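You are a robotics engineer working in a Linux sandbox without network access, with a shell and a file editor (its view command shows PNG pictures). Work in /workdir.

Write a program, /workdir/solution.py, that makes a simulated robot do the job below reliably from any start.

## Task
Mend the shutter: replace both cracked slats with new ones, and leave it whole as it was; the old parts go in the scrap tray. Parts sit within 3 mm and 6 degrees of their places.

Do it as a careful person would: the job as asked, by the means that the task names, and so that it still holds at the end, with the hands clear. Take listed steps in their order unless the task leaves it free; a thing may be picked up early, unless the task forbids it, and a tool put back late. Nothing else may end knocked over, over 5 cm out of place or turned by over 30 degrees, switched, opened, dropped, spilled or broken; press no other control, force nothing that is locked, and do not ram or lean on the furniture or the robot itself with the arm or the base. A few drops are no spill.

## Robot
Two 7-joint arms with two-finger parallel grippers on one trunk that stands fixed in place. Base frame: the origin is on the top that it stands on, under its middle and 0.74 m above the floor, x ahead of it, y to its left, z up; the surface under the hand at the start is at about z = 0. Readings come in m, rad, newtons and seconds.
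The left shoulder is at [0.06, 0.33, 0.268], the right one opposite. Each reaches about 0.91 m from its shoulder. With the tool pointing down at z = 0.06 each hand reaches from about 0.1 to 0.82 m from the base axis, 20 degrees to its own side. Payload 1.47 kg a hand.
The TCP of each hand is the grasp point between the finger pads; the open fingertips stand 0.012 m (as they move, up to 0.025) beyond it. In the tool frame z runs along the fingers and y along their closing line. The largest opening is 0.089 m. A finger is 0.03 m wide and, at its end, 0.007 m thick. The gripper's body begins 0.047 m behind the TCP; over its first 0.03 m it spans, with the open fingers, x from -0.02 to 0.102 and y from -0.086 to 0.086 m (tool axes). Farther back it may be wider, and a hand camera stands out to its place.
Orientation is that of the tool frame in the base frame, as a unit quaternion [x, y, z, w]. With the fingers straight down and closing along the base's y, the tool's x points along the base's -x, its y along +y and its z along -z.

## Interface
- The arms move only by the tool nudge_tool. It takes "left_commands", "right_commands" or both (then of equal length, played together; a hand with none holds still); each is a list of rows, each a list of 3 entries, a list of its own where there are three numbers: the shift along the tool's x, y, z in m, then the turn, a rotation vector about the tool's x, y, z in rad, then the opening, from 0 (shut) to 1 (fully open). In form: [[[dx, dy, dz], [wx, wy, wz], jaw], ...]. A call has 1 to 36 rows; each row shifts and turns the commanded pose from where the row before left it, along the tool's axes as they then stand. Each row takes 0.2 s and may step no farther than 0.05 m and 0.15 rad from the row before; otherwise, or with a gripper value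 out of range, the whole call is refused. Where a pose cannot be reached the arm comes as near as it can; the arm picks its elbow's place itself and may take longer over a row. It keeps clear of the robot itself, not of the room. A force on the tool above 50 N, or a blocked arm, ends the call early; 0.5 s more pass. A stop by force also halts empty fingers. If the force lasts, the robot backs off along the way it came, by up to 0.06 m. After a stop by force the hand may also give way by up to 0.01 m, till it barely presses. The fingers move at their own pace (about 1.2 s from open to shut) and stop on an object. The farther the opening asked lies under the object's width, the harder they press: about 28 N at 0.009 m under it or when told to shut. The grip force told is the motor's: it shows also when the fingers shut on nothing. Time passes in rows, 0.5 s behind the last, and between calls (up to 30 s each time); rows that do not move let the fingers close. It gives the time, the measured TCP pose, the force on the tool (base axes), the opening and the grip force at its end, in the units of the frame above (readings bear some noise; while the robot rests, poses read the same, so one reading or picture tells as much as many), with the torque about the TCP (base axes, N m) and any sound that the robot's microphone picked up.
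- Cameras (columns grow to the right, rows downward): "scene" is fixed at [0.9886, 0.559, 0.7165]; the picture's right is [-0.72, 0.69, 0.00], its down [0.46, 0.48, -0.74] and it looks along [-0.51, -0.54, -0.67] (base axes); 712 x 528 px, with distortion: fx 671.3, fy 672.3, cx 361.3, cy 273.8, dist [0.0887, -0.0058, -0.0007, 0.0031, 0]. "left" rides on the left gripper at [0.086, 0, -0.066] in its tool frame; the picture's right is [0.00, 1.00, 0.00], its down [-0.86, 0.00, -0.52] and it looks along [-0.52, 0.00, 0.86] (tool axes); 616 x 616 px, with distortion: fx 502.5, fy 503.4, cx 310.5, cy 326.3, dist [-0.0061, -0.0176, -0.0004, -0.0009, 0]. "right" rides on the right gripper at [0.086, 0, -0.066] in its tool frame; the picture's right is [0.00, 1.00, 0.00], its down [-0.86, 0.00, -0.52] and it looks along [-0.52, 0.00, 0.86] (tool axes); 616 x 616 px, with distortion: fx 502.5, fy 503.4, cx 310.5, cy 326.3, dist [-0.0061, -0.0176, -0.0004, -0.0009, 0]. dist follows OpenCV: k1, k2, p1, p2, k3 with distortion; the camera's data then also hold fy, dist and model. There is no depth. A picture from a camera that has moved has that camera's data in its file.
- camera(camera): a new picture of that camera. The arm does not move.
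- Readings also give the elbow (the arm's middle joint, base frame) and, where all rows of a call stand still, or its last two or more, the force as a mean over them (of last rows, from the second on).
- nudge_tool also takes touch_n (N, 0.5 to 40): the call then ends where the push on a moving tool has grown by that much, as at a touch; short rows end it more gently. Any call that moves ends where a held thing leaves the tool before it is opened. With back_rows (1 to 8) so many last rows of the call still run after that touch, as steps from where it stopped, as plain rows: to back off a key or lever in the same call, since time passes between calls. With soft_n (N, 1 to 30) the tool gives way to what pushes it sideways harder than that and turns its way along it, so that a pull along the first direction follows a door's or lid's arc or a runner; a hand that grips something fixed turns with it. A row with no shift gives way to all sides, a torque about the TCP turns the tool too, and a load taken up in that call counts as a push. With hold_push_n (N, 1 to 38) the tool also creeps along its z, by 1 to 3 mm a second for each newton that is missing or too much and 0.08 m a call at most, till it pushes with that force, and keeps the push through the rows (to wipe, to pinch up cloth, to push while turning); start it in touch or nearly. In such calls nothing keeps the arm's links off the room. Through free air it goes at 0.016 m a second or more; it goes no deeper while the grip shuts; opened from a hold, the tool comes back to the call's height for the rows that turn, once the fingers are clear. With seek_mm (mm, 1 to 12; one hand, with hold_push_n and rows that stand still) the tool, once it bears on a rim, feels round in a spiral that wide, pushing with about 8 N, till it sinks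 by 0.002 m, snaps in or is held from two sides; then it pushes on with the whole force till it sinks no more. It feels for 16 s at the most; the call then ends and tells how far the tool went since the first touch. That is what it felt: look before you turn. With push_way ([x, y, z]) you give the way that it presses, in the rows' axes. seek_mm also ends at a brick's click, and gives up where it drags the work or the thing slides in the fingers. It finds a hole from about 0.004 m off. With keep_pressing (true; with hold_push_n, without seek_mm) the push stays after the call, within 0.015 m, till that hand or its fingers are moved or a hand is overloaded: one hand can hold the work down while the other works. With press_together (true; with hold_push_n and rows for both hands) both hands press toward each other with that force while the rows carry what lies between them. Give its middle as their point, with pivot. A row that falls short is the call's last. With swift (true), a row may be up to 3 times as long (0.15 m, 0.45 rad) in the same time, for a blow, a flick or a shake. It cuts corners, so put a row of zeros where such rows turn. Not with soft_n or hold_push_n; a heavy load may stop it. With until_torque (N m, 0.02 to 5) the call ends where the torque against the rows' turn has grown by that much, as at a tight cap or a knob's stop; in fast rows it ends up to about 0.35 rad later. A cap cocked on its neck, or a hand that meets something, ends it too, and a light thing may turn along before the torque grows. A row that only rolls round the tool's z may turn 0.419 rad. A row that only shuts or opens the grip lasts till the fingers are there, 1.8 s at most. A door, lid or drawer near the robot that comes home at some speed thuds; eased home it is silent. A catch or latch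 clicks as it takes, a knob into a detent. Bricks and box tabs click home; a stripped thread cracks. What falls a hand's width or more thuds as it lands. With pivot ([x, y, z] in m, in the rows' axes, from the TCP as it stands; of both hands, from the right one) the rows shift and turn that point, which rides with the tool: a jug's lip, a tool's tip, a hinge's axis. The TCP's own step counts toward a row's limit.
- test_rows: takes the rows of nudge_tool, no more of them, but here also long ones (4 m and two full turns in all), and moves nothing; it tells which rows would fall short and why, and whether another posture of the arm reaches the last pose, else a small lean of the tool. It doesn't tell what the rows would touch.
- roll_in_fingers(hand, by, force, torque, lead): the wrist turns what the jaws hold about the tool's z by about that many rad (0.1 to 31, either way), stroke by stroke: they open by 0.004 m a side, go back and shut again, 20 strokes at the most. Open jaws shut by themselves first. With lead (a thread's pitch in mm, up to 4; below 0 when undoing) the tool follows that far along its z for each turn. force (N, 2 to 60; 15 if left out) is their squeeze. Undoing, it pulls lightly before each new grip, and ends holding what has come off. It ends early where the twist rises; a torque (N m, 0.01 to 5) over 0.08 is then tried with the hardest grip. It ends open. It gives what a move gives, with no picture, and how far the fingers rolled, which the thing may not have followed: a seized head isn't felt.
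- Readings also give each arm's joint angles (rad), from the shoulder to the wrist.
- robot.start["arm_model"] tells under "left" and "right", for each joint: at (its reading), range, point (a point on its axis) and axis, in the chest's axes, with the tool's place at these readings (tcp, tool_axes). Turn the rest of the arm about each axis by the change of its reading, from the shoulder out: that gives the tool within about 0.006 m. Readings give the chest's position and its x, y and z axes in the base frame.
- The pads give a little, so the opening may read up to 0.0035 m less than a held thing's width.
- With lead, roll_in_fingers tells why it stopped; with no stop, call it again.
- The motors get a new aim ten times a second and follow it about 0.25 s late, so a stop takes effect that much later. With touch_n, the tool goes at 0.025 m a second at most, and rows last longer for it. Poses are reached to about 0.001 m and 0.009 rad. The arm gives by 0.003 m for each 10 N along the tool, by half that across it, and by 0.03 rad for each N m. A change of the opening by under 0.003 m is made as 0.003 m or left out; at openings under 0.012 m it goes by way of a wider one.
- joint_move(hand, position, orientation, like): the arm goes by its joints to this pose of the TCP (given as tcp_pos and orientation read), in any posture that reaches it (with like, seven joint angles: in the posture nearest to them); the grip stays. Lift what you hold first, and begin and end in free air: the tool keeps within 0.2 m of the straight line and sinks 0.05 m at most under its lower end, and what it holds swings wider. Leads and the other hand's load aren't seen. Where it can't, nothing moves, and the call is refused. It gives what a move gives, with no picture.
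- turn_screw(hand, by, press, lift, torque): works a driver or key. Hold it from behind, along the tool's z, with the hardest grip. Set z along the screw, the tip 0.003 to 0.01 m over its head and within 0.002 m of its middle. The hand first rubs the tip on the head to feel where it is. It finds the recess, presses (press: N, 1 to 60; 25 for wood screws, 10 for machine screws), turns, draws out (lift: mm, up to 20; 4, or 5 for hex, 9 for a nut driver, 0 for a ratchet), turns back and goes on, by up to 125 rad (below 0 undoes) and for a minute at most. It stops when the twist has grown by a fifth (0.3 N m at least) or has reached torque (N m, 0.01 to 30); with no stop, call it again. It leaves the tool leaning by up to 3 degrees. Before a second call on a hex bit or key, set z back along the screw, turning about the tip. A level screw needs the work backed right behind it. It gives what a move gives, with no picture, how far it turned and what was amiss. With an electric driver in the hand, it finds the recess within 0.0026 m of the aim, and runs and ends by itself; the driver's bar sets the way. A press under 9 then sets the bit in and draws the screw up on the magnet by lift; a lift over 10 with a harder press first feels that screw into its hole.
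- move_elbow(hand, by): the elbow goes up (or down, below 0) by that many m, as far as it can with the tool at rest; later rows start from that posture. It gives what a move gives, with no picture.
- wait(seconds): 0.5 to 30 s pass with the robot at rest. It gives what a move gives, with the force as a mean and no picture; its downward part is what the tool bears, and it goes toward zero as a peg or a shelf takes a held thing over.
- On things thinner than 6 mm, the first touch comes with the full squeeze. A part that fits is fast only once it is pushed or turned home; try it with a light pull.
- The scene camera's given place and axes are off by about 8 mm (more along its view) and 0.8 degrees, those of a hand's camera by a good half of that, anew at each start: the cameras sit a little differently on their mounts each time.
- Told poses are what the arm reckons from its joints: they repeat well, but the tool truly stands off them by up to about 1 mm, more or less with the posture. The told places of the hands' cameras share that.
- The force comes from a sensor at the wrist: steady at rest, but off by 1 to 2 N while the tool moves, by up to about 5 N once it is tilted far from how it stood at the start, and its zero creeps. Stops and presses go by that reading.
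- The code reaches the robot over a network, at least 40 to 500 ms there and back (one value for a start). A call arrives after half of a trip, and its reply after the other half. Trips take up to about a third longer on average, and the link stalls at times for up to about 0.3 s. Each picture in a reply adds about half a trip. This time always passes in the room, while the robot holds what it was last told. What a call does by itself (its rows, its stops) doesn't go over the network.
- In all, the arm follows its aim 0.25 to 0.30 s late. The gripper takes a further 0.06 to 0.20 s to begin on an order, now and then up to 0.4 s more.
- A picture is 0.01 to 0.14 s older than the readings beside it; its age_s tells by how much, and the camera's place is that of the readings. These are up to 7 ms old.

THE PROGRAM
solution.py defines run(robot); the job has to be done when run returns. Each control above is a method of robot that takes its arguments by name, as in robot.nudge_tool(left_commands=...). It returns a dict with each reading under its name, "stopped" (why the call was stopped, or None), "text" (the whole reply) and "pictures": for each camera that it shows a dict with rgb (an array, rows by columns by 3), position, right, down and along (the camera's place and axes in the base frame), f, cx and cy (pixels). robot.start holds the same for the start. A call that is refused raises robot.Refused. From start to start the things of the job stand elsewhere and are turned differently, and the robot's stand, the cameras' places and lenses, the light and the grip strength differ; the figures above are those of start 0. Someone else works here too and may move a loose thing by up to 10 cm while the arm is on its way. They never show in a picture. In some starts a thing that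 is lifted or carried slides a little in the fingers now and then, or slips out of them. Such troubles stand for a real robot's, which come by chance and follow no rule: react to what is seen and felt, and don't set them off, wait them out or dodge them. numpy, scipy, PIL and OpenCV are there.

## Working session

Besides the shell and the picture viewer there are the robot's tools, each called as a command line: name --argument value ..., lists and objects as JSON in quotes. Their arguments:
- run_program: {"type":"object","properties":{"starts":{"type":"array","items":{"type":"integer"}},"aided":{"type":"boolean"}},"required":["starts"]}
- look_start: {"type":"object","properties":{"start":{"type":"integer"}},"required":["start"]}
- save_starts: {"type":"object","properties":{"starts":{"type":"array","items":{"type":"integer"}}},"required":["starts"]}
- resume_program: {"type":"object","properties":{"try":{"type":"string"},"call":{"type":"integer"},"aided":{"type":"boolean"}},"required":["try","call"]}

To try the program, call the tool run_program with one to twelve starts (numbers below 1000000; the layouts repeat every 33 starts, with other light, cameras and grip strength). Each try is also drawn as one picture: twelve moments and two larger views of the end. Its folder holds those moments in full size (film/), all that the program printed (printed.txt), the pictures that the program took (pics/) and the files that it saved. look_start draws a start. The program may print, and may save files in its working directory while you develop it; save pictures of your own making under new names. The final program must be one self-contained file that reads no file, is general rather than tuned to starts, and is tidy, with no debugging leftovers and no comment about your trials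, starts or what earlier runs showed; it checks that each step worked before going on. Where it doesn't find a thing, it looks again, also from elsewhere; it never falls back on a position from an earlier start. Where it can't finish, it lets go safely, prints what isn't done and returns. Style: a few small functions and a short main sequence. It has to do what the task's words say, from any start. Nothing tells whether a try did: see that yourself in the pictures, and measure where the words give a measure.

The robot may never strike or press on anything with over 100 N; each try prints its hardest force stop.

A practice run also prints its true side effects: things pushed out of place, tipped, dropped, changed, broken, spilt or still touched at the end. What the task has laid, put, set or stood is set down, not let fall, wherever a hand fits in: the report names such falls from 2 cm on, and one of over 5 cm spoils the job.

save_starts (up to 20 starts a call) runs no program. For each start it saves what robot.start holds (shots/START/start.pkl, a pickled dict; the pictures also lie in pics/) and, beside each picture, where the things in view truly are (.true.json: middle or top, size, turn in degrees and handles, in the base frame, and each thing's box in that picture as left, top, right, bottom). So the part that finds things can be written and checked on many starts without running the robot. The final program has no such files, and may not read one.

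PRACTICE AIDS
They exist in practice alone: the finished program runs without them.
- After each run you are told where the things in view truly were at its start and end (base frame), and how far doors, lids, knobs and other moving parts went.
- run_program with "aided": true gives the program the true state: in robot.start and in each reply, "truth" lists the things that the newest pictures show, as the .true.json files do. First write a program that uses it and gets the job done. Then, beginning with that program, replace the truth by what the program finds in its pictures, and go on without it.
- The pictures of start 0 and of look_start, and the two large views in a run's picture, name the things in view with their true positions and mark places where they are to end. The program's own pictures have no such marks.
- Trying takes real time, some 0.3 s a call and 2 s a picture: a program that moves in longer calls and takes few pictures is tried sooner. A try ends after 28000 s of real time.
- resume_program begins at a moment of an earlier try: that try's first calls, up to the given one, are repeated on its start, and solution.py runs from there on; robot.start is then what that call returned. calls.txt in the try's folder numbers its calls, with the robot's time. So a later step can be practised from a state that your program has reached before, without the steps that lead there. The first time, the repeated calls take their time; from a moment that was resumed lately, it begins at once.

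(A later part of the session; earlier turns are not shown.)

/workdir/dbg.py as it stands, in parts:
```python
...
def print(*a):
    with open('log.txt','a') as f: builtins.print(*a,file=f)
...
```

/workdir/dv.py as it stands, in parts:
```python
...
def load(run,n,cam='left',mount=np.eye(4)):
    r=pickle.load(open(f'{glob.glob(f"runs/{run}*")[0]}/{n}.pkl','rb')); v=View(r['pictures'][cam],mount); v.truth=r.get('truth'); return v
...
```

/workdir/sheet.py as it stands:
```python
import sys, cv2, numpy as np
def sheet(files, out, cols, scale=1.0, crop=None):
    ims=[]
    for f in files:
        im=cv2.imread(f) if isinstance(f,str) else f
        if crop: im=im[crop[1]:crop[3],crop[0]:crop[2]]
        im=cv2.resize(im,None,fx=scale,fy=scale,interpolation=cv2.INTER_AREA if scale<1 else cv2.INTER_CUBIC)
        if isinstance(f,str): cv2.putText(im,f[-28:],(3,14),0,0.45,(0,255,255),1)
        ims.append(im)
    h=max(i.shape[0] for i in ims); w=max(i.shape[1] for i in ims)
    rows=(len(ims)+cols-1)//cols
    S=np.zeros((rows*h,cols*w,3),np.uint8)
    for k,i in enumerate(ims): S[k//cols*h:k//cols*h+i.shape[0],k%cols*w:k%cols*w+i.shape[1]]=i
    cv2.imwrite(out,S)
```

```bash
cd /workdir && sed -n 341,700p job.py
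```

```text
        x, y, _ = apply(inv(self.shutter), guess[:3, 3])
        views = self.arm.look_at(self.shutter @ place(np.clip(x, -0.02, 0.08), np.clip(y, -0.3, 0.36)))
        check(views, "the hand's camera cannot get there")
        board = (self.shutter @ BOARD[0], BOARD[1])
        pose, score = hunt(views, board, self.whites(part), part.size, levelled(guess))
        note("scan", pose, score)
        dump(views=views, board=board, boxes=self.whites(part), size=part.size, centre=levelled(guess), pose=pose)
        return pose, score

    def search(self, part):
        """Looks round the part's last place, and then all over the board."""
        nearby = [self.shutter @ place(0, y) @ inv(self.shutter) @ part.pose for y in (0, -0.12, 0.12)]
        part.state, results = "lost", []
        for guess in nearby + [self.shutter @ place(0.02, y) for y in (-0.25, -0.08, 0.1, 0.28)]:
            pose, score = self.scan(part, guess)
            if score > 0.3 and norm(pose[:2, 3] - guess[:2, 3]) > 0.06:
                pose, score = self.scan(part, pose)
            results.append((pose, score))
            if score > 0.6:
                break
        pose, score = max(results, key=lambda result: result[1])
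        if score < 0.35:
            raise Missing("the part is not to be found")
        seated = part.seat is not None and apart(self.shutter @ part.seat, facing(pose, self.shutter @ part.seat)) < 0.005
        part.pose, part.state = (self.shutter @ part.seat, "seated") if seated else (pose, "found")

    # Handling.

    def plan(self, part):
        """The best grasp that leaves the fingers room: the part's pose, turned to suit, the tool's and the opening."""
        heading, boxes, choices = self.shutter[:3, :2].sum(1), self.obstacles(part), []
        for half_turn, quarter, lean in itertools.product(HALF_TURNS, (0, 1), (0, 8, -8, 16, -16, 24, -24)):
            pose, across, deep = part.pose @ half_turn, part.size[1 + quarter], part.size[2 - quarter]
            axes = place(roll=90 * quarter + lean)
            if pose[:3, 0] @ heading < 0 or (pose @ axes)[2, 2] < 0.65:
                continue
            dip = min(0.35 * deep, 0.0205 - deep / 2) + (across > 3 * deep) * across / 2 * abs(lean) / 57
            for shift, shy, gap in lattice((0, -0.01, 0.015, 0.03), (0, 0.15, 0.3), (0.016, 0.01, 0.006)):
                tool = pose @ axes @ place(part.grasp[0, 3] + shift, 0, tips(across) - dip + shy * deep, roll=180)
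                cost = 4 * quarter + abs(lean) / 8 + 40 * abs(shift) + shy * (3 if deep > 0.01 else 30) - 100 * gap
                choices.append((cost, pose, tool, across, across + gap + deep * abs(lean) / 57))
        best, lowest = None, 12
        for cost, pose, tool, across, width in sorted(choices, key=lambda choice: choice[0]):
            if cost < lowest and reachable(tool):
                room = clearance(apply(raised(tool, 0.002), hand_points(across, width)), boxes)
                cost += 1000 * max(0.0015 - room, 0)
                if room > -0.0005 and cost < lowest:
                    best, lowest = (pose, tool, width), cost
        note("plan", lowest, *(best and (np.round(untwist(inv(part.grasp) @ inv(best[0]) @ best[1]) * ([1000] * 3 + [57.3] * 3), 1), best[2]) or ()))
        return best

    def drag(self, part):
        """Draws a part that the fingers cannot get round sideways into the open, with the fingertips."""
        arm, boxes = self.arm, self.obstacles(part)
        level = levelled(facing(part.pose, self.shutter @ place(yaw=45)))
        body = apply(part.pose, SURFACE * part.size / 2)
        body = body[body[:, 2] >= part.pose[2, 3]] + (0, 0, 0.001)

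        def room(side):
            blocked = (way for way in np.arange(0.008, 0.06, 0.002)
                       if clearance(body + side * way * level[:3, 1], boxes) < 0)
            return next(blocked, 0.06) + RANDOM.normal(0, 0.001)

        way, side = max((room(side), side) for side in (1, -1))
        tool = level @ place(0, side * 0.004, part.pose[2, 3] + tips(0), roll=180)
        arm.width = 0
        arm.go(raised(tool, 0.08))
        arm.go(raised(tool, 0.03))
        arm.move(raised(tool, -0.008), 0.004, touch_n=3)
        arm.move(arm.pose @ place(0, -side * max(0.55 * way, 0.012)), 0.002, hold_push_n=4)
        arm.rise(0.15)

    def fetch(self, part):
        """Takes a part in the left hand, from wherever it is, and lifts it clear of the work."""
        if part.state == "lying":
            self.arm.width = part.size[1] + 0.016
            self.arm.go(raised(levelled(part.pose) @ part.grasp, 0.13))
            self.sight_lying(part)
        if part.state == "seated":
            self.pull(part)
        if part.state == "found":
            self.pick(part)
        self.lift(part)
        self.park_helper()

    def pick(self, part):
        part.misses += 1
        grasp = self.plan(part) if part.misses % 3 else None
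        if grasp is None:
            self.drag(part)
            raise Trouble("the fingers have no room round the part")
        part.pose, tool, self.arm.width = grasp
        self.arm.go(tool @ place(z=-0.08))
        self.arm.go(tool @ place(z=-0.025), within=0.0015)
        self.arm.move(tool, 0.004, touch_n=4)
        check(apart(self.arm.pose, tool) < 0.006, "the fingers met something")
        if self.arm.stopped:
            self.arm.back(0.0015)
        self.close_on(part, 1 if abs(tool[:3, 1] @ part.pose[:3, 1]) > 0.7 else 2)
        part.misses = 0

    def close_on(self, part, axis=1):
        """Grips the part across one of its axes, which the fingers turn and centre between them."""
        part.state = "lost"
        self.arm.grip(part.size[axis])
        x, _, z = apply(inv(self.arm.pose), part.pose[:3, 3])
        part.held, part.state = place(roll=90 * (axis - 1)) @ place(-x, 0, z, roll=180), "held"

    def lift(self, part):
        low = part.lowest(self.arm.pose @ inv(part.held))
        self.arm.back(max(CARRY_Z - low, 0.002) / -self.arm.pose[2, 2], 0.005, touch_n=6)
        if self.arm.stopped:
            part.pose, part.state = self.arm.pose @ inv(part.held), "lost"
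            raise Trouble("the part is caught")

    def pull(self, part):
        """Draws a part out of its seat; for a strip, the right hand holds the frame down."""
        arm, helper = self.arm, self.helper
        arm.width = part.size[1] + 0.016
        arm.go(part.pose @ raised(part.grasp, 0.065))
        self.sight_shutter(arm.look())
        if isinstance(part, Strip):
            helper.width = 0
            helper.go(self.over(0, -0.148, 0.2, 180))
            helper.go(self.over(0, -0.148, 0.082, 180))
            helper.move(self.over(0, -0.148, 0.06, 180), 0.004, touch_n=4)
            helper.back(-0.006, 0.002)
        arm.go(part.pose @ raised(part.grasp, 0.03), within=0.0015)
        arm.move(part.pose @ part.grasp, 0.005, touch_n=5)
        self.close_on(part)
        arm.back(0.012, 0.002)

    def park_helper(self):
        if apart(self.helper.pose, PARK) > 0.02:
            if self.helper.holding:
                self.helper.let_go()
            self.helper.back(0.08)
            self.helper.rise(0.2)
            self.helper.go(PARK)

    def regrasp(self, part):
        """The right hand takes the part by its end and turns it upright; the left one takes it again."""
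        arm, helper = self.arm, self.helper
        meeting = place(*self.shutter[:2, 3], 0.14, yaw=90)
        arm.go(meeting @ place(part.held[0, 3], 0, 0.02, roll=180))
        self.sight_held(part, arm.look())
        part.pose = facing(arm.pose @ inv(part.held), meeting @ place(roll=60))
        end = place(0.008 - part.size[0] / 2, roll=180, pitch=90)
        helper.width = part.size[1] + 0.03
        helper.go(part.pose @ end @ place(z=-0.08))
        helper.move(part.pose @ end, 0.005, touch_n=4)
        helper.grip(part.size[1])
        part.state = "lost"
        arm.jaws(arm.opening + 0.02)
        arm.back(0.07)
        helper.go(meeting @ end)
        part.pose, arm.width = helper.pose @ inv(end), part.size[1] + 0.025
        arm.go(part.pose @ raised(part.grasp, 0.05))
        part.pose = self.sight_gripped(part, arm.look(), part.pose)
        arm.move(part.pose @ part.grasp, 0.005, touch_n=4)
        self.close_on(part)
        helper.jaws(part.size[1] + 0.03)
        self.park_helper()

    def square_up(self, slat):
        """Presses the held slat's edge onto the frame's rail, so that it lies level in the fingers."""
        x, rest = slat.held[0, 3], FRAME_Z + slat.size[2] / 2
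        self.arm.go(self.over(x, 0.147, rest + 0.06))
        self.arm.move(self.over(x, 0.147, rest + 0.005), 0.003, touch_n=12)
        slat.held = place(x, 0, apply(inv(self.shutter), self.arm.pose[:3, 3])[2] - rest, roll=180)
        self.arm.back(0.03)

    def put_down(self, part, pose):
        """Lowers the held part until it rests at about that pose, and lets it go."""
        self.arm.go(raised(pose @ part.held, 0.035))
        self.arm.move(raised(pose @ part.held, -0.008), 0.004, touch_n=3)
        self.arm.jaws(self.arm.opening + (0.011 if part.upright() else 0.005))
        part.pose, part.state = pose, "lying"
        self.arm.back(0.035)
        self.arm.rise(0.15)

    def line_up(self, part, peep, sides):
        """Holds the part near its seat and measures both in one picture; gives the seat's pose."""
        self.arm.go(self.shutter @ part.seat @ peep @ part.held)
        view = self.arm.look()
        self.sight_shutter(view, sides)
        self.sight_held(part, view)
        return self.shutter @ part.seat

    def sink(self, part, seat, step, force, leeway):
        """Lowers the held part into its seat and lets it go there; tells whether it went in."""
        self.arm.move(seat @ place(z=-0.004) @ part.held, step, touch_n=force)
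        note("in", untwist(inv(seat) @ self.arm.pose @ inv(part.held)) * 1000)
        if (inv(seat) @ self.arm.pose @ inv(part.held))[2, 3] > leeway:
            return False
        self.arm.jaws(part.size[1] + 0.013)
        part.pose, part.state = self.shutter @ part.seat, "seated"
        return True

    def slot_in(self, slat):
        """Enters the slat's far end into its groove, moves it up to the groove's bottom and swings the near end in."""
        seat = self.line_up(slat, place(-0.008, 0, 0.06), (1, -1))
        corner = place(*slat.size / 2 * (1, 0, -1))
        for x, z, pitch in ((-0.0018, 0.046, 4), (-0.0018, 0.032, 4), (0.0013, 0.031, 4), (0.0013, 0.027, 0)):
            tool = seat @ place(x, 0, z) @ corner @ place(pitch=pitch) @ inv(corner) @ slat.held
            if z > 0.04:
                self.arm.go(tool, within=0.001)
            else:
                self.arm.move(tool, 0.002, touch_n=8)
        if not self.sink(slat, seat, 0.004, 8, 0.007):
            self.arm.go(seat @ place(z=0.07) @ slat.held, 0.008)
            raise Trouble("the slat does not enter its grooves")

    def peg_on(self, strip, side):
        """Sets the strip's holes on the pegs; where they miss, measures again and aims a little aside."""
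        for aside in [(0, 0)] * 2 + RANDOM.normal(0, 0.0006, (3, 2)).tolist():
            seat = self.line_up(strip, place(0, 0.04 * side, 0.02), (side,)) @ place(*aside)
            self.arm.go(seat @ place(z=0.02) @ strip.held)
            self.arm.go(seat @ place(z=0.013) @ strip.held, within=0.0006)
            if self.sink(strip, seat, 0.0013, 5, 0.004):
                return
            self.arm.go(seat @ place(z=0.02) @ strip.held, 0.01)
        raise Trouble("the strip does not go on its pegs")

    def press(self, part, force):
        """Presses a seated part home with the shut fingertips; gives how far it then stands out."""
        arm, top = self.arm, part.pose @ place(z=part.size[2] / 2 + tips(0), roll=180)
        arm.back(0.035)
        arm.jaws(0)
        arm.go(top @ place(z=-0.014), within=0.0015)
        arm.move(top @ place(z=0.006), 0.002, touch_n=4)
        if force:
            arm.move(arm.pose @ place(z=0.02), 0.001, touch_n=force)
        proud = -apply(inv(top), arm.pose[:3, 3])[2]
        note("pressed", proud * 1000, arm.heard)
        arm.back(0.06)
        return proud

    # The steps of the job.

    def fetch_upright(self, part):
        self.fetch(part)
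        if not part.upright():
            self.regrasp(part)

    def remove_strip(self, strip, side):
        self.fetch_upright(strip)
        spot = self.shutter @ STRIP_SPOTS[side]
        self.arm.go(raised(spot @ strip.held, CARRY_Z - BOARD_Z))
        self.sight_held(strip, self.arm.look())
        self.put_down(strip, spot)

    def in_tray(self, slat):
        ends = apply(inv(self.tray) @ slat.pose, [(x * slat.size[0] / 2, 0, 0) for x in (1, -1)])
        return slat.state == "found" and (np.abs(ends) < (0.107, 0.052, 0.035)).all()

    def scrap_slat(self, slat, spot):
        if self.in_tray(slat):
            return
        self.fetch(slat)
        self.sight_held(slat, self.sight_tray())
        flat = self.tray @ spot
        leaning = flat @ place(0, 0.0015, -0.018, roll=55) @ place(z=0.018)
        self.put_down(slat, leaning if slat.upright() else flat)
        slat.pose = flat
        self.sight_lying(slat)
        check(self.in_tray(slat), "the old slat is not in the tray")

    def fit_slat(self, slat, seat):
        slat.seat = seat
        if slat.state != "seated":
            self.fetch_upright(slat)
            if slat.tries:
                self.square_up(slat)
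            self.slot_in(slat)
        if not any(abs(self.press(slat, force)) < 0.003 for force in (0, 10)):
            slat.state = "lost"
            raise Trouble("the new slat is not down in its grooves")

    def fit_strip(self, strip, side):
        if strip.state == "held":
            self.remove_strip(strip, side)
        self.fetch_upright(strip)
        self.peg_on(strip, side)
        self.arm.heard = ""
        for force in (27, 35):
            self.press(strip, force)
            if "snap" in self.arm.heard:
                return
        raise Trouble("the strip did not snap home")

    def insist(self, step, part, *arguments):
        """Runs a step on a part. After trouble, finds the part again and starts over."""
        for part.tries in range(10):
            try:
                if part.tries:
                    self.recover(part)
                return step(part, *arguments)
            except Missing:
                raise
            except Trouble as trouble:
                note("TROUBLE", trouble)
                last = trouble
        raise last

    def recover(self, part):
        if part.state == "held" and self.arm.holding:
            return self.park_helper()
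        if part.state == "held":
            part.pose = self.arm.pose @ inv(part.held)
        self.free_hands()
        if part.state != "seated":
            self.search(part)

    def free_hands(self):
        if not self.arm.holding:
            self.arm.let_go()
        self.park_helper()
        if self.arm.holding:
            self.arm.let_go()


def mend(job):
    cracked = job.survey()
    for side, strip in job.strips.items():
        job.insist(job.remove_strip, strip, side)
    for old, new, spot in zip(cracked, job.spares, TRAY_SPOTS):
        job.insist(job.scrap_slat, old, spot)
        job.insist(job.fit_slat, new, old.seat)
    for side in (-1, 1):
        job.insist(job.fit_strip, job.strips[side], side)
    job.arm.rise(0.25)


def run(robot):
    job = Job(robot)
    try:
        mend(job)
    except Trouble as why:
        print("NOT DONE:", why)
        job.free_hands()
```

```bash
cd /workdir && cat dbg.py devsolution.py dropsolution.py hv.py ev lg dv.py; ls runs | tail -30
```

```text
"""Development wrapper: logs every call, and the truth where there is one. The program itself never sees the truth."""
import numpy as np, pickle, sys, builtins, time
np.set_printoptions(precision=4,suppress=True,linewidth=200)
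def print(*a):
    with open('log.txt','a') as f: builtins.print(*a,file=f)
SPY=None
class Spy:
    def __init__(s,robot,drop=None):
        global SPY; SPY=s
        s.r=robot; s.start=dict(robot.start); s.Refused=robot.Refused; s.n=0; s.known=[]; s.drop=drop; s.T=None; s.last=None
        s.truth(s.start.pop('truth',None))
    def truth(s,T):
        if T: s.T=T
        for t in T or []:
            if 'centre' not in t or 'yaw' not in t or t['centre'][2]<-0.1 and 'sl' not in t['name'] and 'strip' not in t['name']: continue
            same=[k for k in s.known if k['name']==t['name'] and np.linalg.norm(np.subtract(k['centre'],t['centre']))<0.0025 and abs(k['tilt']-t['tilt'])<4]
            if not same:
                if s.n: print('      TRUE',t['name'],t['centre'],'yaw',t['yaw'],'tilt',t['tilt'],t['foot_top_z'])
                s.known.append(t)
    def __getattr__(s,name):
        def call(**kw):
            s.n+=1
            f=sys._getframe(1); names=[]
            while f and f.f_code.co_name not in('run','mend'): names.append(f.f_code.co_name); f=f.f_back
            where='>'.join(n for n in names[::-1] if n not in('send','move','insist','<listcomp>','<dictcomp>','<lambda>','<genexpr>'))
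            r=s.drop(s,where,kw) if s.drop and name=='nudge_tool' else None
            if r is None: r=getattr(s.r,name)(**kw)
            if name=='camera':
                pickle.dump(dict(r,last=s.last),open(f'p{s.n:03d}.pkl','wb')); print(f'{s.n:3d} PIC {kw["camera"]} {where}')
            else:
                h='left' if 'left_commands' in kw or kw.get('hand')=='left' else 'right'
                if h+'_tcp_pos' in r:
                    s.last={k:v for k,v in r.items() if k not in('text','pictures','truth')}
                    st=r['stopped'] or ''
                    if 'as much as was asked' in st: st='TOUCH'
                    print(f"{s.n:3d} {h[0]} t={r['time_s']:.0f} {where} p={r[h+'_tcp_pos']} f={r[h+'_ft_force']} o={r[h+'_opening']} {r.get('heard','')} {st and 'STOP '+st}")
                else: print(s.n,name,r['text'])
            r=dict(r); s.truth(r.pop('truth',None))
            return r
        return call
def note(*a):
    out=[]
    for x in a:
        if isinstance(x,np.ndarray) and x.shape==(4,4):
            from scipy.spatial.transform import Rotation
            out.append(f"{x[:3,3]} ypr={np.round(Rotation.from_matrix(x[:3,:3]).as_euler('ZXY',degrees=True),2)}")
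        elif isinstance(x,(float,np.floating)): out.append(f'{x:.3f}')
        else: out.append(str(x))
    print('    #',*out)
def dump(views,**k):
    pickle.dump(dict(k,views=[(v.lens,v.mount) for v in views],truth=SPY.T),open(f'h{SPY.n:03d}.pkl','wb'))
class Dropper:
    """Test rig: lets go of the carried part at a random row, to exercise the recovery."""
    def __init__(s,seed,chance,most=99,only=''): s.g=np.random.default_rng(seed); s.chance=chance; s.left=most; s.only=only
    def __call__(s,spy,where,kw):
        import re
        rows=kw.get('left_commands')
        if not rows or not spy.last or rows[0][2]>0 or spy.last['left_opening']<0.004 or len(kw)>1 or not s.left: return
        if any(w in where for w in('jaws','regrasp','let_go','press')) or not re.search(s.only,where): return
        if where.endswith('pull>back') : return
        length=sum(np.linalg.norm(r[0]) for r in rows)
        if s.g.random()>s.chance*(length+0.02)/0.3: return
        s.left-=1; k=int(s.g.integers(len(rows))); w=(spy.last['left_opening']+0.012)/0.089
        print('    DROP',where,k,'of',len(rows))
        spy.r.nudge_tool(left_commands=rows[:k]+[[r[0],r[1],w] for r in rows[k:k+3]])
        spy.r.nudge_tool(left_commands=[[[0,0,-0.03],[0,0,0],w]])
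        r=dict(spy.r.nudge_tool(left_commands=[[[0,0,0],[0,0,0],0]])); r['stopped']='the held thing left the tool'
        return r
import sys; sys.path.insert(0,'/workdir')
import job, dbg
job.note=dbg.note; job.dump=dbg.dump
def run(robot):
    job.run(dbg.Spy(robot))
import sys; sys.path.insert(0,'/workdir')
import job, dbg
job.note=dbg.note; job.dump=dbg.dump
def run(robot):
    seed=int(abs(robot.start['left_tcp_pos'][0]*1e4+robot.start['right_tcp_pos'][1]*1e6))+int(robot.start['pictures']['scene']['rgb'].sum())
    job.run(dbg.Spy(robot, dbg.Dropper(seed,0.15,2)))
from dv import *
import sys, time
from sheet import sheet
def loadh(f):
    d=pickle.load(open(f,'rb')); d['views']=[View(p,m) for p,m in d['views']]; return d
def wire(im,view,pose,size,col):
    w=view.project(apply(pose,WIRES*np.array(size)/2)).round().astype(np.int32)
    cv2.polylines(im,list(w),False,col,1,cv2.LINE_AA)
def show(d,poses,out,scale=0.7):
    ims=[];ims2=[];ims3=[]
    for v in d['views']:
        im=v.lens['rgb'][:,:,::-1].copy()
        for p in poses: wire(im,v,p,d['size'],(255,0,0))
        a,e=v.news(d['board'],d['boxes'])
        ims.append(im); ims2.append(np.uint8(np.dstack([np.clip(-a,0,1)*90,np.clip(a,0,1)*150,e*255])))
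    sheet(ims+ims2,out,len(ims),scale)
if __name__=='__main__':
    d=loadh(sys.argv[1]); show(d,[d['pose']],'v/h.png')
    print([ (t['name'],t['centre'],t['yaw'],t['tilt']) for t in d['truth'] if 'slat' in t['name'] or 'strip' in t['name']])
#!/bin/bash
# events around drops
for d in /workdir/runs/$1; do echo "== $(basename $d)"; awk '
/TRUE/ && /slat|strip/ {t=$0; next}
/TRUE/ && /leaflet|tub|shorts/ {if (last!=prev) print "  " last; prev=last; lf=$0; next}
/^ *[0-9]+ [lr] / {last=$1" "$2" "$4" "$5" "$6" "$7}
/# plan -1.[0-9]* \[-?0\. +-?0\. / {next}
/# in / { if ($0 ~ /\[/) {gsub(/\[|\]/," "); printf "in(%.1f %.1f %.1f) ", $3,$4,$5}; next}
/TROUBLE the part slipped/ {next}
/DROP|TROUBLE|# scan|# plan|STOP [^Tt]|STOP th[^e]|regrasp>grip/ { if ($0 ~ /# scan/ && t) {print t; t=""}; print; next}
END {print lf}' $d/log.txt | sed 's/, /,/g; s/  */ /g; s/\[ /[/g' | cut -c1-${2:-150}; done
#!/bin/bash
# lg RUNGLOB PATTERN WIDTH
for d in /workdir/runs/$1; do echo "== $(basename $d)"; grep -E "${2:-.}" $d/log.txt | sed 's/, /,/g; s/  */ /g; s/\[ /[/g' | cut -c1-${3:-190}; done
from vis import *
import pickle, json, glob
np.set_printoptions(precision=4,suppress=True,linewidth=200)
def load(run,n,cam='left',mount=np.eye(4)):
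    r=pickle.load(open(f'{glob.glob(f"runs/{run}*")[0]}/{n}.pkl','rb')); v=View(r['pictures'][cam],mount); v.truth=r.get('truth'); return v
def yawof(P): return np.degrees(np.arctan2(P[1,0],P[0,0]))
def draw(view,segs,dbg=None,k=0,scale=1):
    im=cv2.resize(view.lens['rgb'][:,:,::-1],None,fx=scale,fy=scale,interpolation=cv2.INTER_CUBIC)
    f=lambda p:tuple(int(round(((c+0.5)*scale-0.5)*16)) for c in p)
    for s in segs:
        a,b=view.project(s); cv2.line(im,f(a),f(b),(255,0,0),1,cv2.LINE_AA,4)
    if dbg:
        for p in dbg['hits'][k][3]: cv2.circle(im,f(p),14,(0,0,255),-1,cv2.LINE_AA,4)
    return im
def topdown(view,pose,z,ur,vr,cell=0.00025):
    gu,gv=np.meshgrid(np.arange(*ur,cell),np.arange(vr[1],vr[0],-cell))
    px=view.project(apply(pose,np.dstack([gu,gv,np.full_like(gu,z)]))).astype(np.float32)
    return cv2.remap(view.lens['rgb'][:,:,::-1].copy(),px[...,0],px[...,1],cv2.INTER_CUBIC)
import re
def calib(run):
    L=open(glob.glob(f"runs/{run}")[0]+'/log.txt').read()
    m=re.search(r'# survey \[(.*?)\] ypr=\[(.*?)\] \S+ \[(.*?)\]',L)
    p,a,mt=[np.array(g.split(),float) for g in m.groups()]
    return place(*p,*a), twist(mt/1000)
def grid(im,ur,vr,cell,step=0.01):
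    im=im.copy()
    for u in np.arange(np.ceil(ur[0]/step)*step,ur[1],step):
        x=int((u-ur[0])/cell); cv2.line(im,(x,0),(x,im.shape[0]),(255,255,0) if round(u/step)%5==0 else (120,120,0),1)
        if round(u/step)%5==0: cv2.putText(im,f'{u:.2f}',(x,12),0,0.45,(0,255,255),1)
    for v in np.arange(np.ceil(vr[0]/step)*step,vr[1],step):
        y=int((vr[1]-v)/cell); cv2.line(im,(0,y),(im.shape[1],y),(255,255,0) if round(v/step)%5==0 else (120,120,0),1)
        if round(v/step)%5==0: cv2.putText(im,f'{v:.2f}',(0,y),0,0.45,(0,255,255),1)
    return im
009_start27
009_start9
010_start27
011_start10
011_start11
011_start12
011_start2
011_start3
011_start4
011_start5
011_start6
011_start7
011_start8
012_start2
012_start27
012_start5
013_start2
013_start27
013_start5
014_start2
014_start4
014_start6
014_start7
015_start6
016_start10
016_start12
016_start15
016_start4
016_start6
016_start7
```

```bash
cd /workdir && ./ev '016_start7' 170 | head -60; ls runs/016_start7/h*.pkl; ls runs/*/h*.pkl | wc -l
```

```text
== 016_start7
 DROP remove_strip>go 0 of 12
 TRUE cover strip [0.403,0.064,0.057] yaw 84.0 tilt 2 [0.046,0.069]
 # scan [0.4044 0.0526 0.0288] ypr=[-92.09 61.73 175.4 ] 0.237
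 # scan [0.4107 0.0647 0.0396] ypr=[82.3 -59.65 0.07] 0.294
 65 l recover>search>scan>look_at>go p=[0.478,0.3096,0.188]
 # scan [0.389 0.0655 0.0324] ypr=[-96.85 -24.21 -172.86] 0.184
 # scan [0.4683 -0.0433 0.034 ] ypr=[-9.88 -73.06 -3.98] 0.163
 # scan [0.4127 0.0639 0.0466] ypr=[-92.72 51.81 176.12] 0.279
 # scan [0.4073 0.0637 0.0375] ypr=[-100.16 56.47 -177.88] 0.202
 # scan [0.4604 0.2192 0.0222] ypr=[179.7 23.15 -179.73] 0.153
 TRUE washing tub [0.165,0.575,0.05] yaw 90.0 tilt 0 [0.0,0.1]
runs/016_start7/h056.pkl
runs/016_start7/h062.pkl
runs/016_start7/h068.pkl
runs/016_start7/h074.pkl
runs/016_start7/h080.pkl
runs/016_start7/h086.pkl
runs/016_start7/h092.pkl
80
```

```bash
cd /workdir && f=$(ls runs/016_start7/h*.pkl | tail -8 | head -1); echo $f; python hv.py $f
```

```text
runs/016_start7/h056.pkl
[('shutter slat', [0.485, -0.04, 0.03], 90.0, 54), ('shutter slat', [0.485, 0.0, 0.03], 90.0, 54), ('shutter slat', [0.495, 0.33, 0.032], -173.0, 90), ('shutter slat', [0.495, 0.39, 0.032], -173.0, 90), ('shutter slat', [0.485, 0.12, 0.03], 90.0, 54), ('shutter slat', [0.485, 0.16, 0.03], 90.0, 54), ('cover strip', [0.639, 0.06, 0.017], 90.0, 0), ('cover strip', [0.403, 0.064, 0.057], 84.0, 2), ('cracked slat', [0.485, 0.04, 0.03], 90.0, 54), ('cracked slat', [0.485, 0.08, 0.03], 90.0, 54)]
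```

View /workdir/v/h.png

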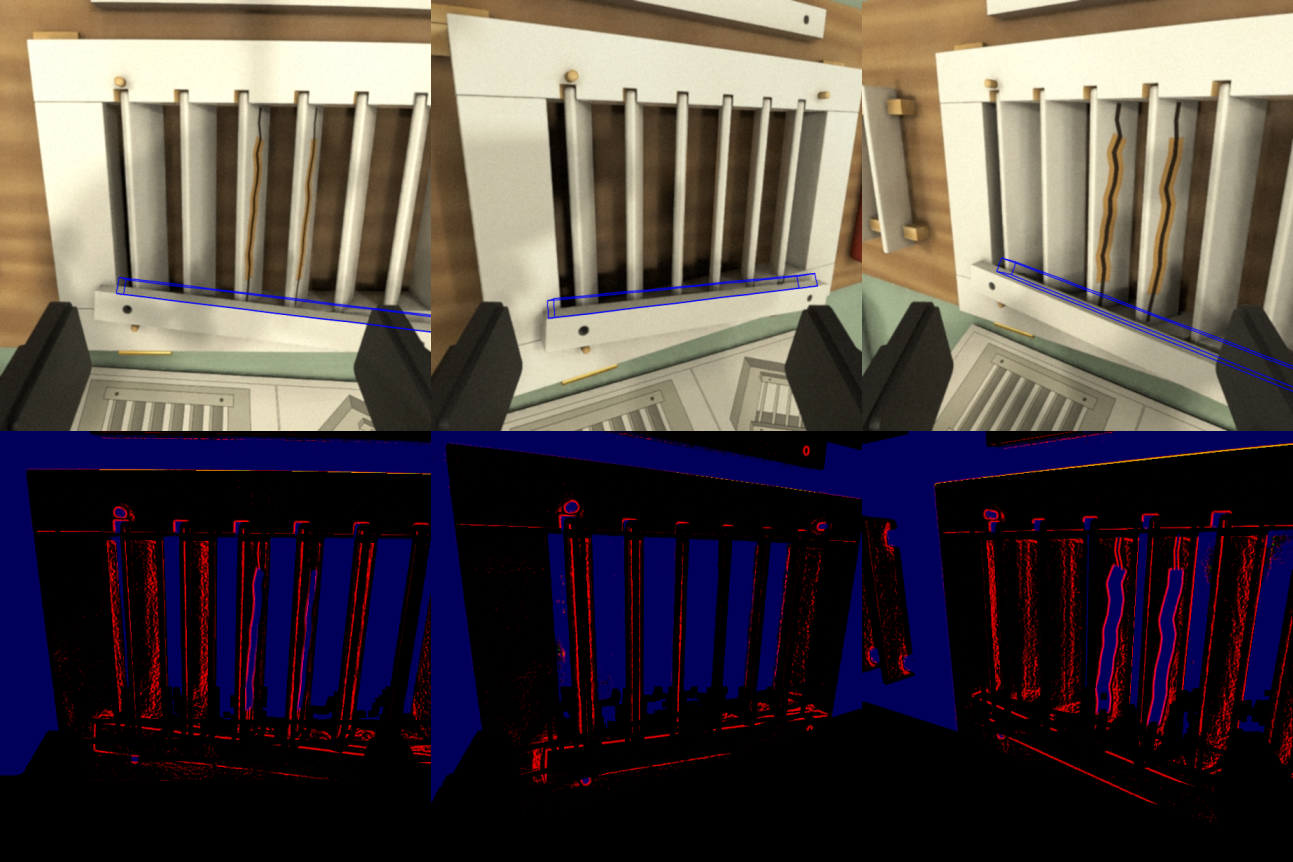

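```bash
cd /workdir && cat > he.py <<'EOF'
"""offline evaluation of hunt"""
from hv import *
import job, vis
from multiprocessing import Pool
def target(d):
    kind='strip' if d['size'][0]>0.2 else 'slat'
    c=[t for t in d['truth'] if kind in t['name'] and 'centre' in t and min(norm(p[:3,3]-t['centre']) for p,s in d['boxes'])>0.008]
    return c
if __name__=='__main__':
    for f in sorted(glob.glob('runs/*/h*.pkl')):
        d=pickle.load(open(f,'rb'))
        c=target(d)
        print(f[5:],len(d['views']),d['centre'][:2,3],d['pose'][:3,3],[(t['name'],t['centre'],t['yaw'],t['tilt']) for t in c])
EOF
python he.py | cut -c1-210; nproc
```

```text
012_start2/h075.pkl 3 [0.4915 0.3119] [ 0.2631  0.1865 -0.0077] [('shutter slat', [0.495, 0.28, 0.032], -172.0, 90), ('shutter slat', [0.495, 0.34, 0.032], -172.0, 90)]
012_start2/h089.pkl 3 [0.2631 0.1865] [0.3029 0.1281 0.0644] [('shutter slat', [0.495, 0.28, 0.032], -172.0, 90), ('shutter slat', [0.495, 0.34, 0.032], -172.0, 90)]
012_start2/h100.pkl 3 [0.3029 0.1281] [0.3083 0.0573 0.0689] [('shutter slat', [0.495, 0.28, 0.032], -172.0, 90), ('shutter slat', [0.495, 0.34, 0.032], -172.0, 90)]
012_start2/h114.pkl 3 [0.3083 0.0573] [ 0.2971 -0.0036  0.0567] [('shutter slat', [0.495, 0.28, 0.032], -172.0, 90), ('shutter slat', [0.495, 0.34, 0.032], -172.0, 90)]
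012_start2/h127.pkl 3 [ 0.2971 -0.0036] [0.2973 0.0381 0.0586] [('shutter slat', [0.495, 0.28, 0.032], -172.0, 90), ('shutter slat', [0.495, 0.34, 0.032], -172.0, 90)]
012_start2/h142.pkl 3 [0.2973 0.0381] [0.3099 0.1018 0.0793] [('shutter slat', [0.495, 0.28, 0.032], -172.0, 90), ('shutter slat', [0.495, 0.34, 0.032], -172.0, 90)]
012_start2/h156.pkl 3 [0.3099 0.1018] [ 0.2019 -0.0655 -0.0112] [('shutter slat', [0.495, 0.28, 0.032], -172.0, 90), ('shutter slat', [0.495, 0.34, 0.032], -172.0, 90)]
012_start2/h162.pkl 3 [ 0.4636 -0.0172] [0.326  0.0168 0.0853] [('shutter slat', [0.495, 0.28, 0.032], -172.0, 90), ('shutter slat', [0.495, 0.34, 0.032], -172.0, 90)]
012_start2/h168.pkl 3 [0.4621 0.2228] [ 0.1676  0.5329 -0.0705] [('shutter slat', [0.495, 0.28, 0.032], -172.0, 90), ('shutter slat', [0.495, 0.34, 0.032], -172.0, 90)]
012_start2/h178.pkl 3 [0.1676 0.5329] [0.3038 0.4965 0.009 ] [('shutter slat', [0.495, 0.28, 0.032], -172.0, 90), ('shutter slat', [0.495, 0.34, 0.032], -172.0, 90)]
012_start2/h184.pkl 3 [0.4611 0.3717] [ 0.2335  0.2261 -0.0209] [('shutter slat', [0.495, 0.28, 0.032], -172.0, 90), ('shutter slat', [0.495, 0.34, 0.032], -172.0, 90)]
012_start2/h198.pkl 3 [0.2335 0.2261] [ 0.1521  0.0118 -0.0402] [('shutter slat', [0.495, 0.28, 0.032], -172.0, 90), ('shutter slat', [0.495, 0.34, 0.032], -172.0, 90)]
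012_start2/h204.pkl 3 [0.4628 0.1076] [ 0.1896 -0.0677 -0.0175] [('shutter slat', [0.495, 0.28, 0.032], -172.0, 90), ('shutter slat', [0.495, 0.34, 0.032], -172.0, 90)]
012_start2/h210.pkl 3 [0.4613 0.3476] [ 0.1456  0.5826 -0.0522] [('shutter slat', [0.495, 0.28, 0.032], -172.0, 90), ('shutter slat', [0.495, 0.34, 0.032], -172.0, 90)]
012_start27/h077.pkl 3 [0.6769 0.2571] [0.5983 0.4891 0.0238] [('shutter slat', [0.654, 0.237, 0.032], 144.0, 90), ('shutter slat', [0.697, 0.279, 0.032], 144.0, 90)]
012_start27/h087.pkl 3 [0.5983 0.4891] [ 0.6518  0.5287 -0.057 ] [('shutter slat', [0.654, 0.237, 0.032], 144.0, 90), ('shutter slat', [0.697, 0.279, 0.032], 144.0, 90)]
012_start27/h099.pkl 3 [0.6518 0.5287] [0.6511 0.5325 0.0276] [('shutter slat', [0.654, 0.237, 0.032], 144.0, 90), ('shutter slat', [0.697, 0.279, 0.032], 144.0, 90)]
012_start27/h113.pkl 3 [0.6511 0.5325] [ 0.6425  0.5923 -0.0337] [('shutter slat', [0.654, 0.237, 0.032], 144.0, 90), ('shutter slat', [0.697, 0.279, 0.032], 144.0, 90)]
012_start27/h127.pkl 3 [0.6425 0.5923] [ 0.6152  0.7279 -0.0757] [('shutter slat', [0.654, 0.237, 0.032], 144.0, 90), ('shutter slat', [0.697, 0.279, 0.032], 144.0, 90)]
012_start27/h137.pkl 3 [0.6152 0.7279] [0.5843 0.3972 0.0203] [('shutter slat', [0.654, 0.237, 0.032], 144.0, 90), ('shutter slat', [0.697, 0.279, 0.032], 144.0, 90)]
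012_start27/h151.pkl 3 [0.5843 0.3972] [0.5164 0.3714 0.018 ] [('shutter slat', [0.654, 0.237, 0.032], 144.0, 90), ('shutter slat', [0.697, 0.279, 0.032], 144.0, 90)]
012_start27/h161.pkl 3 [0.5164 0.3714] [0.3742 0.3219 0.009 ] [('shutter slat', [0.654, 0.237, 0.032], 144.0, 90), ('shutter slat', [0.697, 0.279, 0.032], 144.0, 90)]
012_start27/h167.pkl 3 [0.5474 0.1704] [0.4221 0.3112 0.0293] [('shutter slat', [0.654, 0.237, 0.032], 144.0, 90), ('shutter slat', [0.697, 0.279, 0.032], 144.0, 90)]
012_start27/h177.pkl 3 [0.4221 0.3112] [0.4253 0.321  0.0274] [('shutter slat', [0.654, 0.237, 0.032], 144.0, 90), ('shutter slat', [0.697, 0.279, 0.032], 144.0, 90)]
012_start5/h076.pkl 3 [0.498  0.3595] [0.34   0.4741 0.0282] [('shutter slat', [0.495, 0.33, 0.032], -171.0, 90), ('shutter slat', [0.495, 0.39, 0.032], -171.0, 90)]
012_start5/h089.pkl 3 [0.34   0.4741] [0.3321 0.5401 0.0185] [('shutter slat', [0.495, 0.33, 0.032], -171.0, 90), ('shutter slat', [0.495, 0.39, 0.032], -171.0, 90)]
012_start5/h100.pkl 3 [0.3321 0.5401] [0.3173 0.5094 0.0157] [('shutter slat', [0.495, 0.33, 0.032], -171.0, 90), ('shutter slat', [0.495, 0.39, 0.032], -171.0, 90)]
012_start5/h114.pkl 3 [0.3173 0.5094] [0.2977 0.5394 0.0263] [('shutter slat', [0.495, 0.33, 0.032], -171.0, 90), ('shutter slat', [0.495, 0.39, 0.032], -171.0, 90)]
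012_start5/h126.pkl 3 [0.2977 0.5394] [ 0.2822  0.5698 -0.0092] [('shutter slat', [0.495, 0.33, 0.032], -171.0, 90), ('shutter slat', [0.495, 0.39, 0.032], -171.0, 90)]
012_start5/h137.pkl 3 [0.2822 0.5698] [ 0.4616  0.5022 -0.0041] [('shutter slat', [0.495, 0.33, 0.032], -171.0, 90), ('shutter slat', [0.495, 0.39, 0.032], -171.0, 90)]
012_start5/h151.pkl 3 [0.4616 0.5022] [ 0.4603  0.5024 -0.0036] [('shutter slat', [0.495, 0.33, 0.032], -171.0, 90), ('shutter slat', [0.495, 0.39, 0.032], -171.0, 90)]
012_start5/h165.pkl 3 [0.4603 0.5024] [ 0.2163  0.5736 -0.0017] [('shutter slat', [0.495, 0.33, 0.032], -171.0, 90), ('shutter slat', [0.495, 0.39, 0.032], -171.0, 90)]
012_start5/h171.pkl 3 [0.4681 0.3824] [ 0.2384  0.2064 -0.0327] [('shutter slat', [0.495, 0.33, 0.032], -171.0, 90), ('shutter slat', [0.495, 0.39, 0.032], -171.0, 90)]
012_start5/h177.pkl 3 [0.4682 0.4196] [ 0.465   0.5024 -0.0036] [('shutter slat', [0.495, 0.33, 0.032], -171.0, 90), ('shutter slat', [0.495, 0.39, 0.032], -171.0, 90)]
012_start5/h191.pkl 3 [0.465  0.5024] [ 0.4651  0.5022 -0.0028] [('shutter slat', [0.495, 0.33, 0.032], -171.0, 90), ('shutter slat', [0.495, 0.39, 0.032], -171.0, 90)]
013_start2/h200.pkl 3 [0.3935 0.0111] [ 0.3974 -0.0116  0.0381] [('cover strip', [0.395, -0.045, 0.059], 91.0, 3)]
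013_start2/h206.pkl 3 [ 0.3946 -0.1088] [ 0.3913 -0.0994  0.0176] [('cover strip', [0.395, -0.045, 0.059], 91.0, 3)]
013_start2/h212.pkl 3 [0.3924 0.1311] [ 0.4055 -0.0301  0.0476] [('cover strip', [0.395, -0.045, 0.059], 91.0, 3)]
013_start2/h218.pkl 3 [ 0.5058 -0.2381] [ 0.4232 -0.1374  0.0362] [('cover strip', [0.395, -0.045, 0.059], 91.0, 3)]
013_start2/h224.pkl 3 [ 0.5042 -0.0681] [ 0.3882 -0.1     0.03  ] [('cover strip', [0.395, -0.045, 0.059], 91.0, 3)]
013_start2/h230.pkl 3 [ 0.3882 -0.1   ] [ 0.3832 -0.141   0.0271] [('cover strip', [0.395, -0.045, 0.059], 91.0, 3)]
013_start2/h236.pkl 3 [0.5025 0.1119] [ 0.3927 -0.0185  0.0311] [('cover strip', [0.395, -0.045, 0.059], 91.0, 3)]
013_start2/h242.pkl 3 [0.5008 0.2919] [0.4578 0.1687 0.0219] [('cover strip', [0.395, -0.045, 0.059], 91.0, 3)]
014_start4/h126.pkl 3 [0.4844 0.0735] [0.4865 0.0641 0.0484] [('shutter slat', [0.486, 0.063, 0.05], 84.0, 0)]
014_start4/h164.pkl 3 [0.4842 0.0739] [0.4851 0.0314 0.0287] [('shutter slat', [0.484, 0.03, 0.029], -90.0, 126)]
014_start4/h178.pkl 3 [0.4851 0.0314] [0.4855 0.0325 0.0268] [('shutter slat', [0.484, 0.03, 0.029], -90.0, 126)]
014_start6/h078.pkl 3 [ 0.4954 -0.1448] [ 0.495  -0.1417  0.013 ] [('cracked slat', [0.496, -0.143, 0.014], 91.0, 0)]
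014_start6/h092.pkl 3 [ 0.495  -0.1417] [ 0.4953 -0.142   0.0125] [('cracked slat', [0.496, -0.143, 0.014], 91.0, 0)]
014_start6/h106.pkl 3 [ 0.4953 -0.142 ] [ 0.4837 -0.1541  0.012 ] [('cracked slat', [0.485, -0.155, 0.014], 99.0, 0)]
014_start6/h136.pkl 3 [ 0.4959 -0.1446] [ 0.5021 -0.1717  0.0115] [('cracked slat', [0.503, -0.172, 0.014], 90.0, 0)]
014_start7/h091.pkl 3 [0.4765 0.0919] [0.4864 0.0753 0.0464] [('shutter slat', [0.484, 0.076, 0.05], -90.0, 180)]
014_start7/h122.pkl 3 [0.4753 0.0788] [0.4934 0.0475 0.0463] [('shutter slat', [0.493, 0.048, 0.048], -37.0, 180)]
014_start7/h136.pkl 3 [0.4934 0.0475] [0.4918 0.0658 0.0468] [('shutter slat', [0.482, 0.055, 0.048], -40.0, 180)]
016_start12/h059.pkl 3 [0.4946 0.271 ] [0.4939 0.2709 0.0178] [('cover strip', [0.494, 0.271, 0.017], 0.0, 0)]
016_start12/h089.pkl 3 [ 0.4915 -0.0433] [ 0.4908 -0.0259  0.0366] [('cracked slat', [0.489, 0.001, 0.05], -89.0, 180)]
016_start12/h095.pkl 3 [ 0.4915 -0.1633] [ 0.4757 -0.0385  0.0276] [('cracked slat', [0.489, 0.001, 0.05], -89.0, 180)]
016_start12/h101.pkl 3 [ 0.4757 -0.0385] [0.4885 0.0011 0.0488] [('cracked slat', [0.489, 0.001, 0.05], -89.0, 180)]
016_start12/h126.pkl 3 [ 0.4963 -0.1457] [ 0.4948 -0.2193  0.0144] [('cracked slat', [0.495, -0.218, 0.018], -91.0, 180)]
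016_start12/h132.pkl 3 [ 0.4948 -0.2193] [ 0.4946 -0.2177  0.0156] [('cracked slat', [0.495, -0.218, 0.018], -91.0, 180)]
016_start12/h174.pkl 3 [ 0.4959 -0.2321] [ 0.4966 -0.2374  0.0208] [('cracked slat', [0.496, -0.238, 0.022], 89.0, 18)]
016_start15/h176.pkl 3 [ 0.496  -0.0568] [ 0.496  -0.0562  0.0147] [('cover strip', [0.496, -0.056, 0.017], 46.0, 0)]
016_start6/h035.pkl 3 [0.5735 0.0601] [0.5683 0.0663 0.0462] [('cover strip', [0.573, 0.06, 0.054], 90.0, 0)]
016_start6/h091.pkl 3 [ 0.4944 -0.2651] [ 0.504  -0.2816  0.0148] [('cracked slat', [0.505, -0.282, 0.018], -86.0, 180)]
016_start6/h131.pkl 3 [ 0.4962 -0.1492] [ 0.5002 -0.17    0.0118] [('cracked slat', [0.501, -0.171, 0.014], -90.0, 180)]
016_start6/h145.pkl 3 [ 0.5002 -0.17  ] [ 0.5006 -0.1544  0.0117] [('cracked slat', [0.502, -0.156, 0.014], -90.0, 180)]
016_start6/h157.pkl 3 [ 0.5006 -0.1544] [ 0.501  -0.1546  0.0114] [('cracked slat', [0.502, -0.156, 0.014], -90.0, 180)]
016_start6/h171.pkl 3 [ 0.501  -0.1546] [ 0.5016 -0.1656  0.0123] [('cracked slat', [0.503, -0.167, 0.014], -90.0, 180)]
016_start6/h185.pkl 3 [ 0.5016 -0.1656] [ 0.5021 -0.1534  0.012 ] [('cracked slat', [0.503, -0.155, 0.014], -90.0, 180)]
016_start6/h198.pkl 3 [ 0.5021 -0.1534] [ 0.5024 -0.1537  0.011 ] [('cracked slat', [0.503, -0.155, 0.014], -90.0, 180)]
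016_start6/h212.pkl 3 [ 0.5024 -0.1537] [ 0.5032 -0.1647  0.0117] [('cracked slat', [0.504, -0.166, 0.014], -90.0, 180)]
016_start6/h226.pkl 3 [ 0.5032 -0.1647] [ 0.5032 -0.1525  0.0117] [('cracked slat', [0.504, -0.154, 0.014], -90.0, 180)]
016_start6/h257.pkl 3 [0.4899 0.3302] [0.4943 0.3313 0.0308] [('shutter slat', [0.495, 0.33, 0.032], -101.0, 90)]
016_start6/h296.pkl 3 [0.4924 0.2706] [0.4932 0.272  0.017 ] [('cover strip', [0.495, 0.271, 0.017], 0.0, 0)]
016_start7/h056.pkl 3 [0.4147 0.1054] [0.4044 0.0526 0.0288] [('cover strip', [0.403, 0.064, 0.057], 84.0, 2)]
016_start7/h062.pkl 3 [ 0.4147 -0.0146] [0.4107 0.0647 0.0396] [('cover strip', [0.403, 0.064, 0.057], 84.0, 2)]
016_start7/h068.pkl 3 [0.4146 0.2254] [0.389  0.0655 0.0324] [('cover strip', [0.403, 0.064, 0.057], 84.0, 2)]
016_start7/h074.pkl 3 [ 0.505  -0.1901] [ 0.4683 -0.0433  0.034 ] [('cover strip', [0.403, 0.064, 0.057], 84.0, 2)]
016_start7/h080.pkl 3 [ 0.5049 -0.0201] [0.4127 0.0639 0.0466] [('cover strip', [0.403, 0.064, 0.057], 84.0, 2)]
016_start7/h086.pkl 3 [0.5048 0.1599] [0.4073 0.0637 0.0375] [('cover strip', [0.403, 0.064, 0.057], 84.0, 2)]
016_start7/h092.pkl 3 [0.5047 0.3399] [0.4604 0.2192 0.0222] [('cover strip', [0.403, 0.064, 0.057], 84.0, 2)]
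2
```

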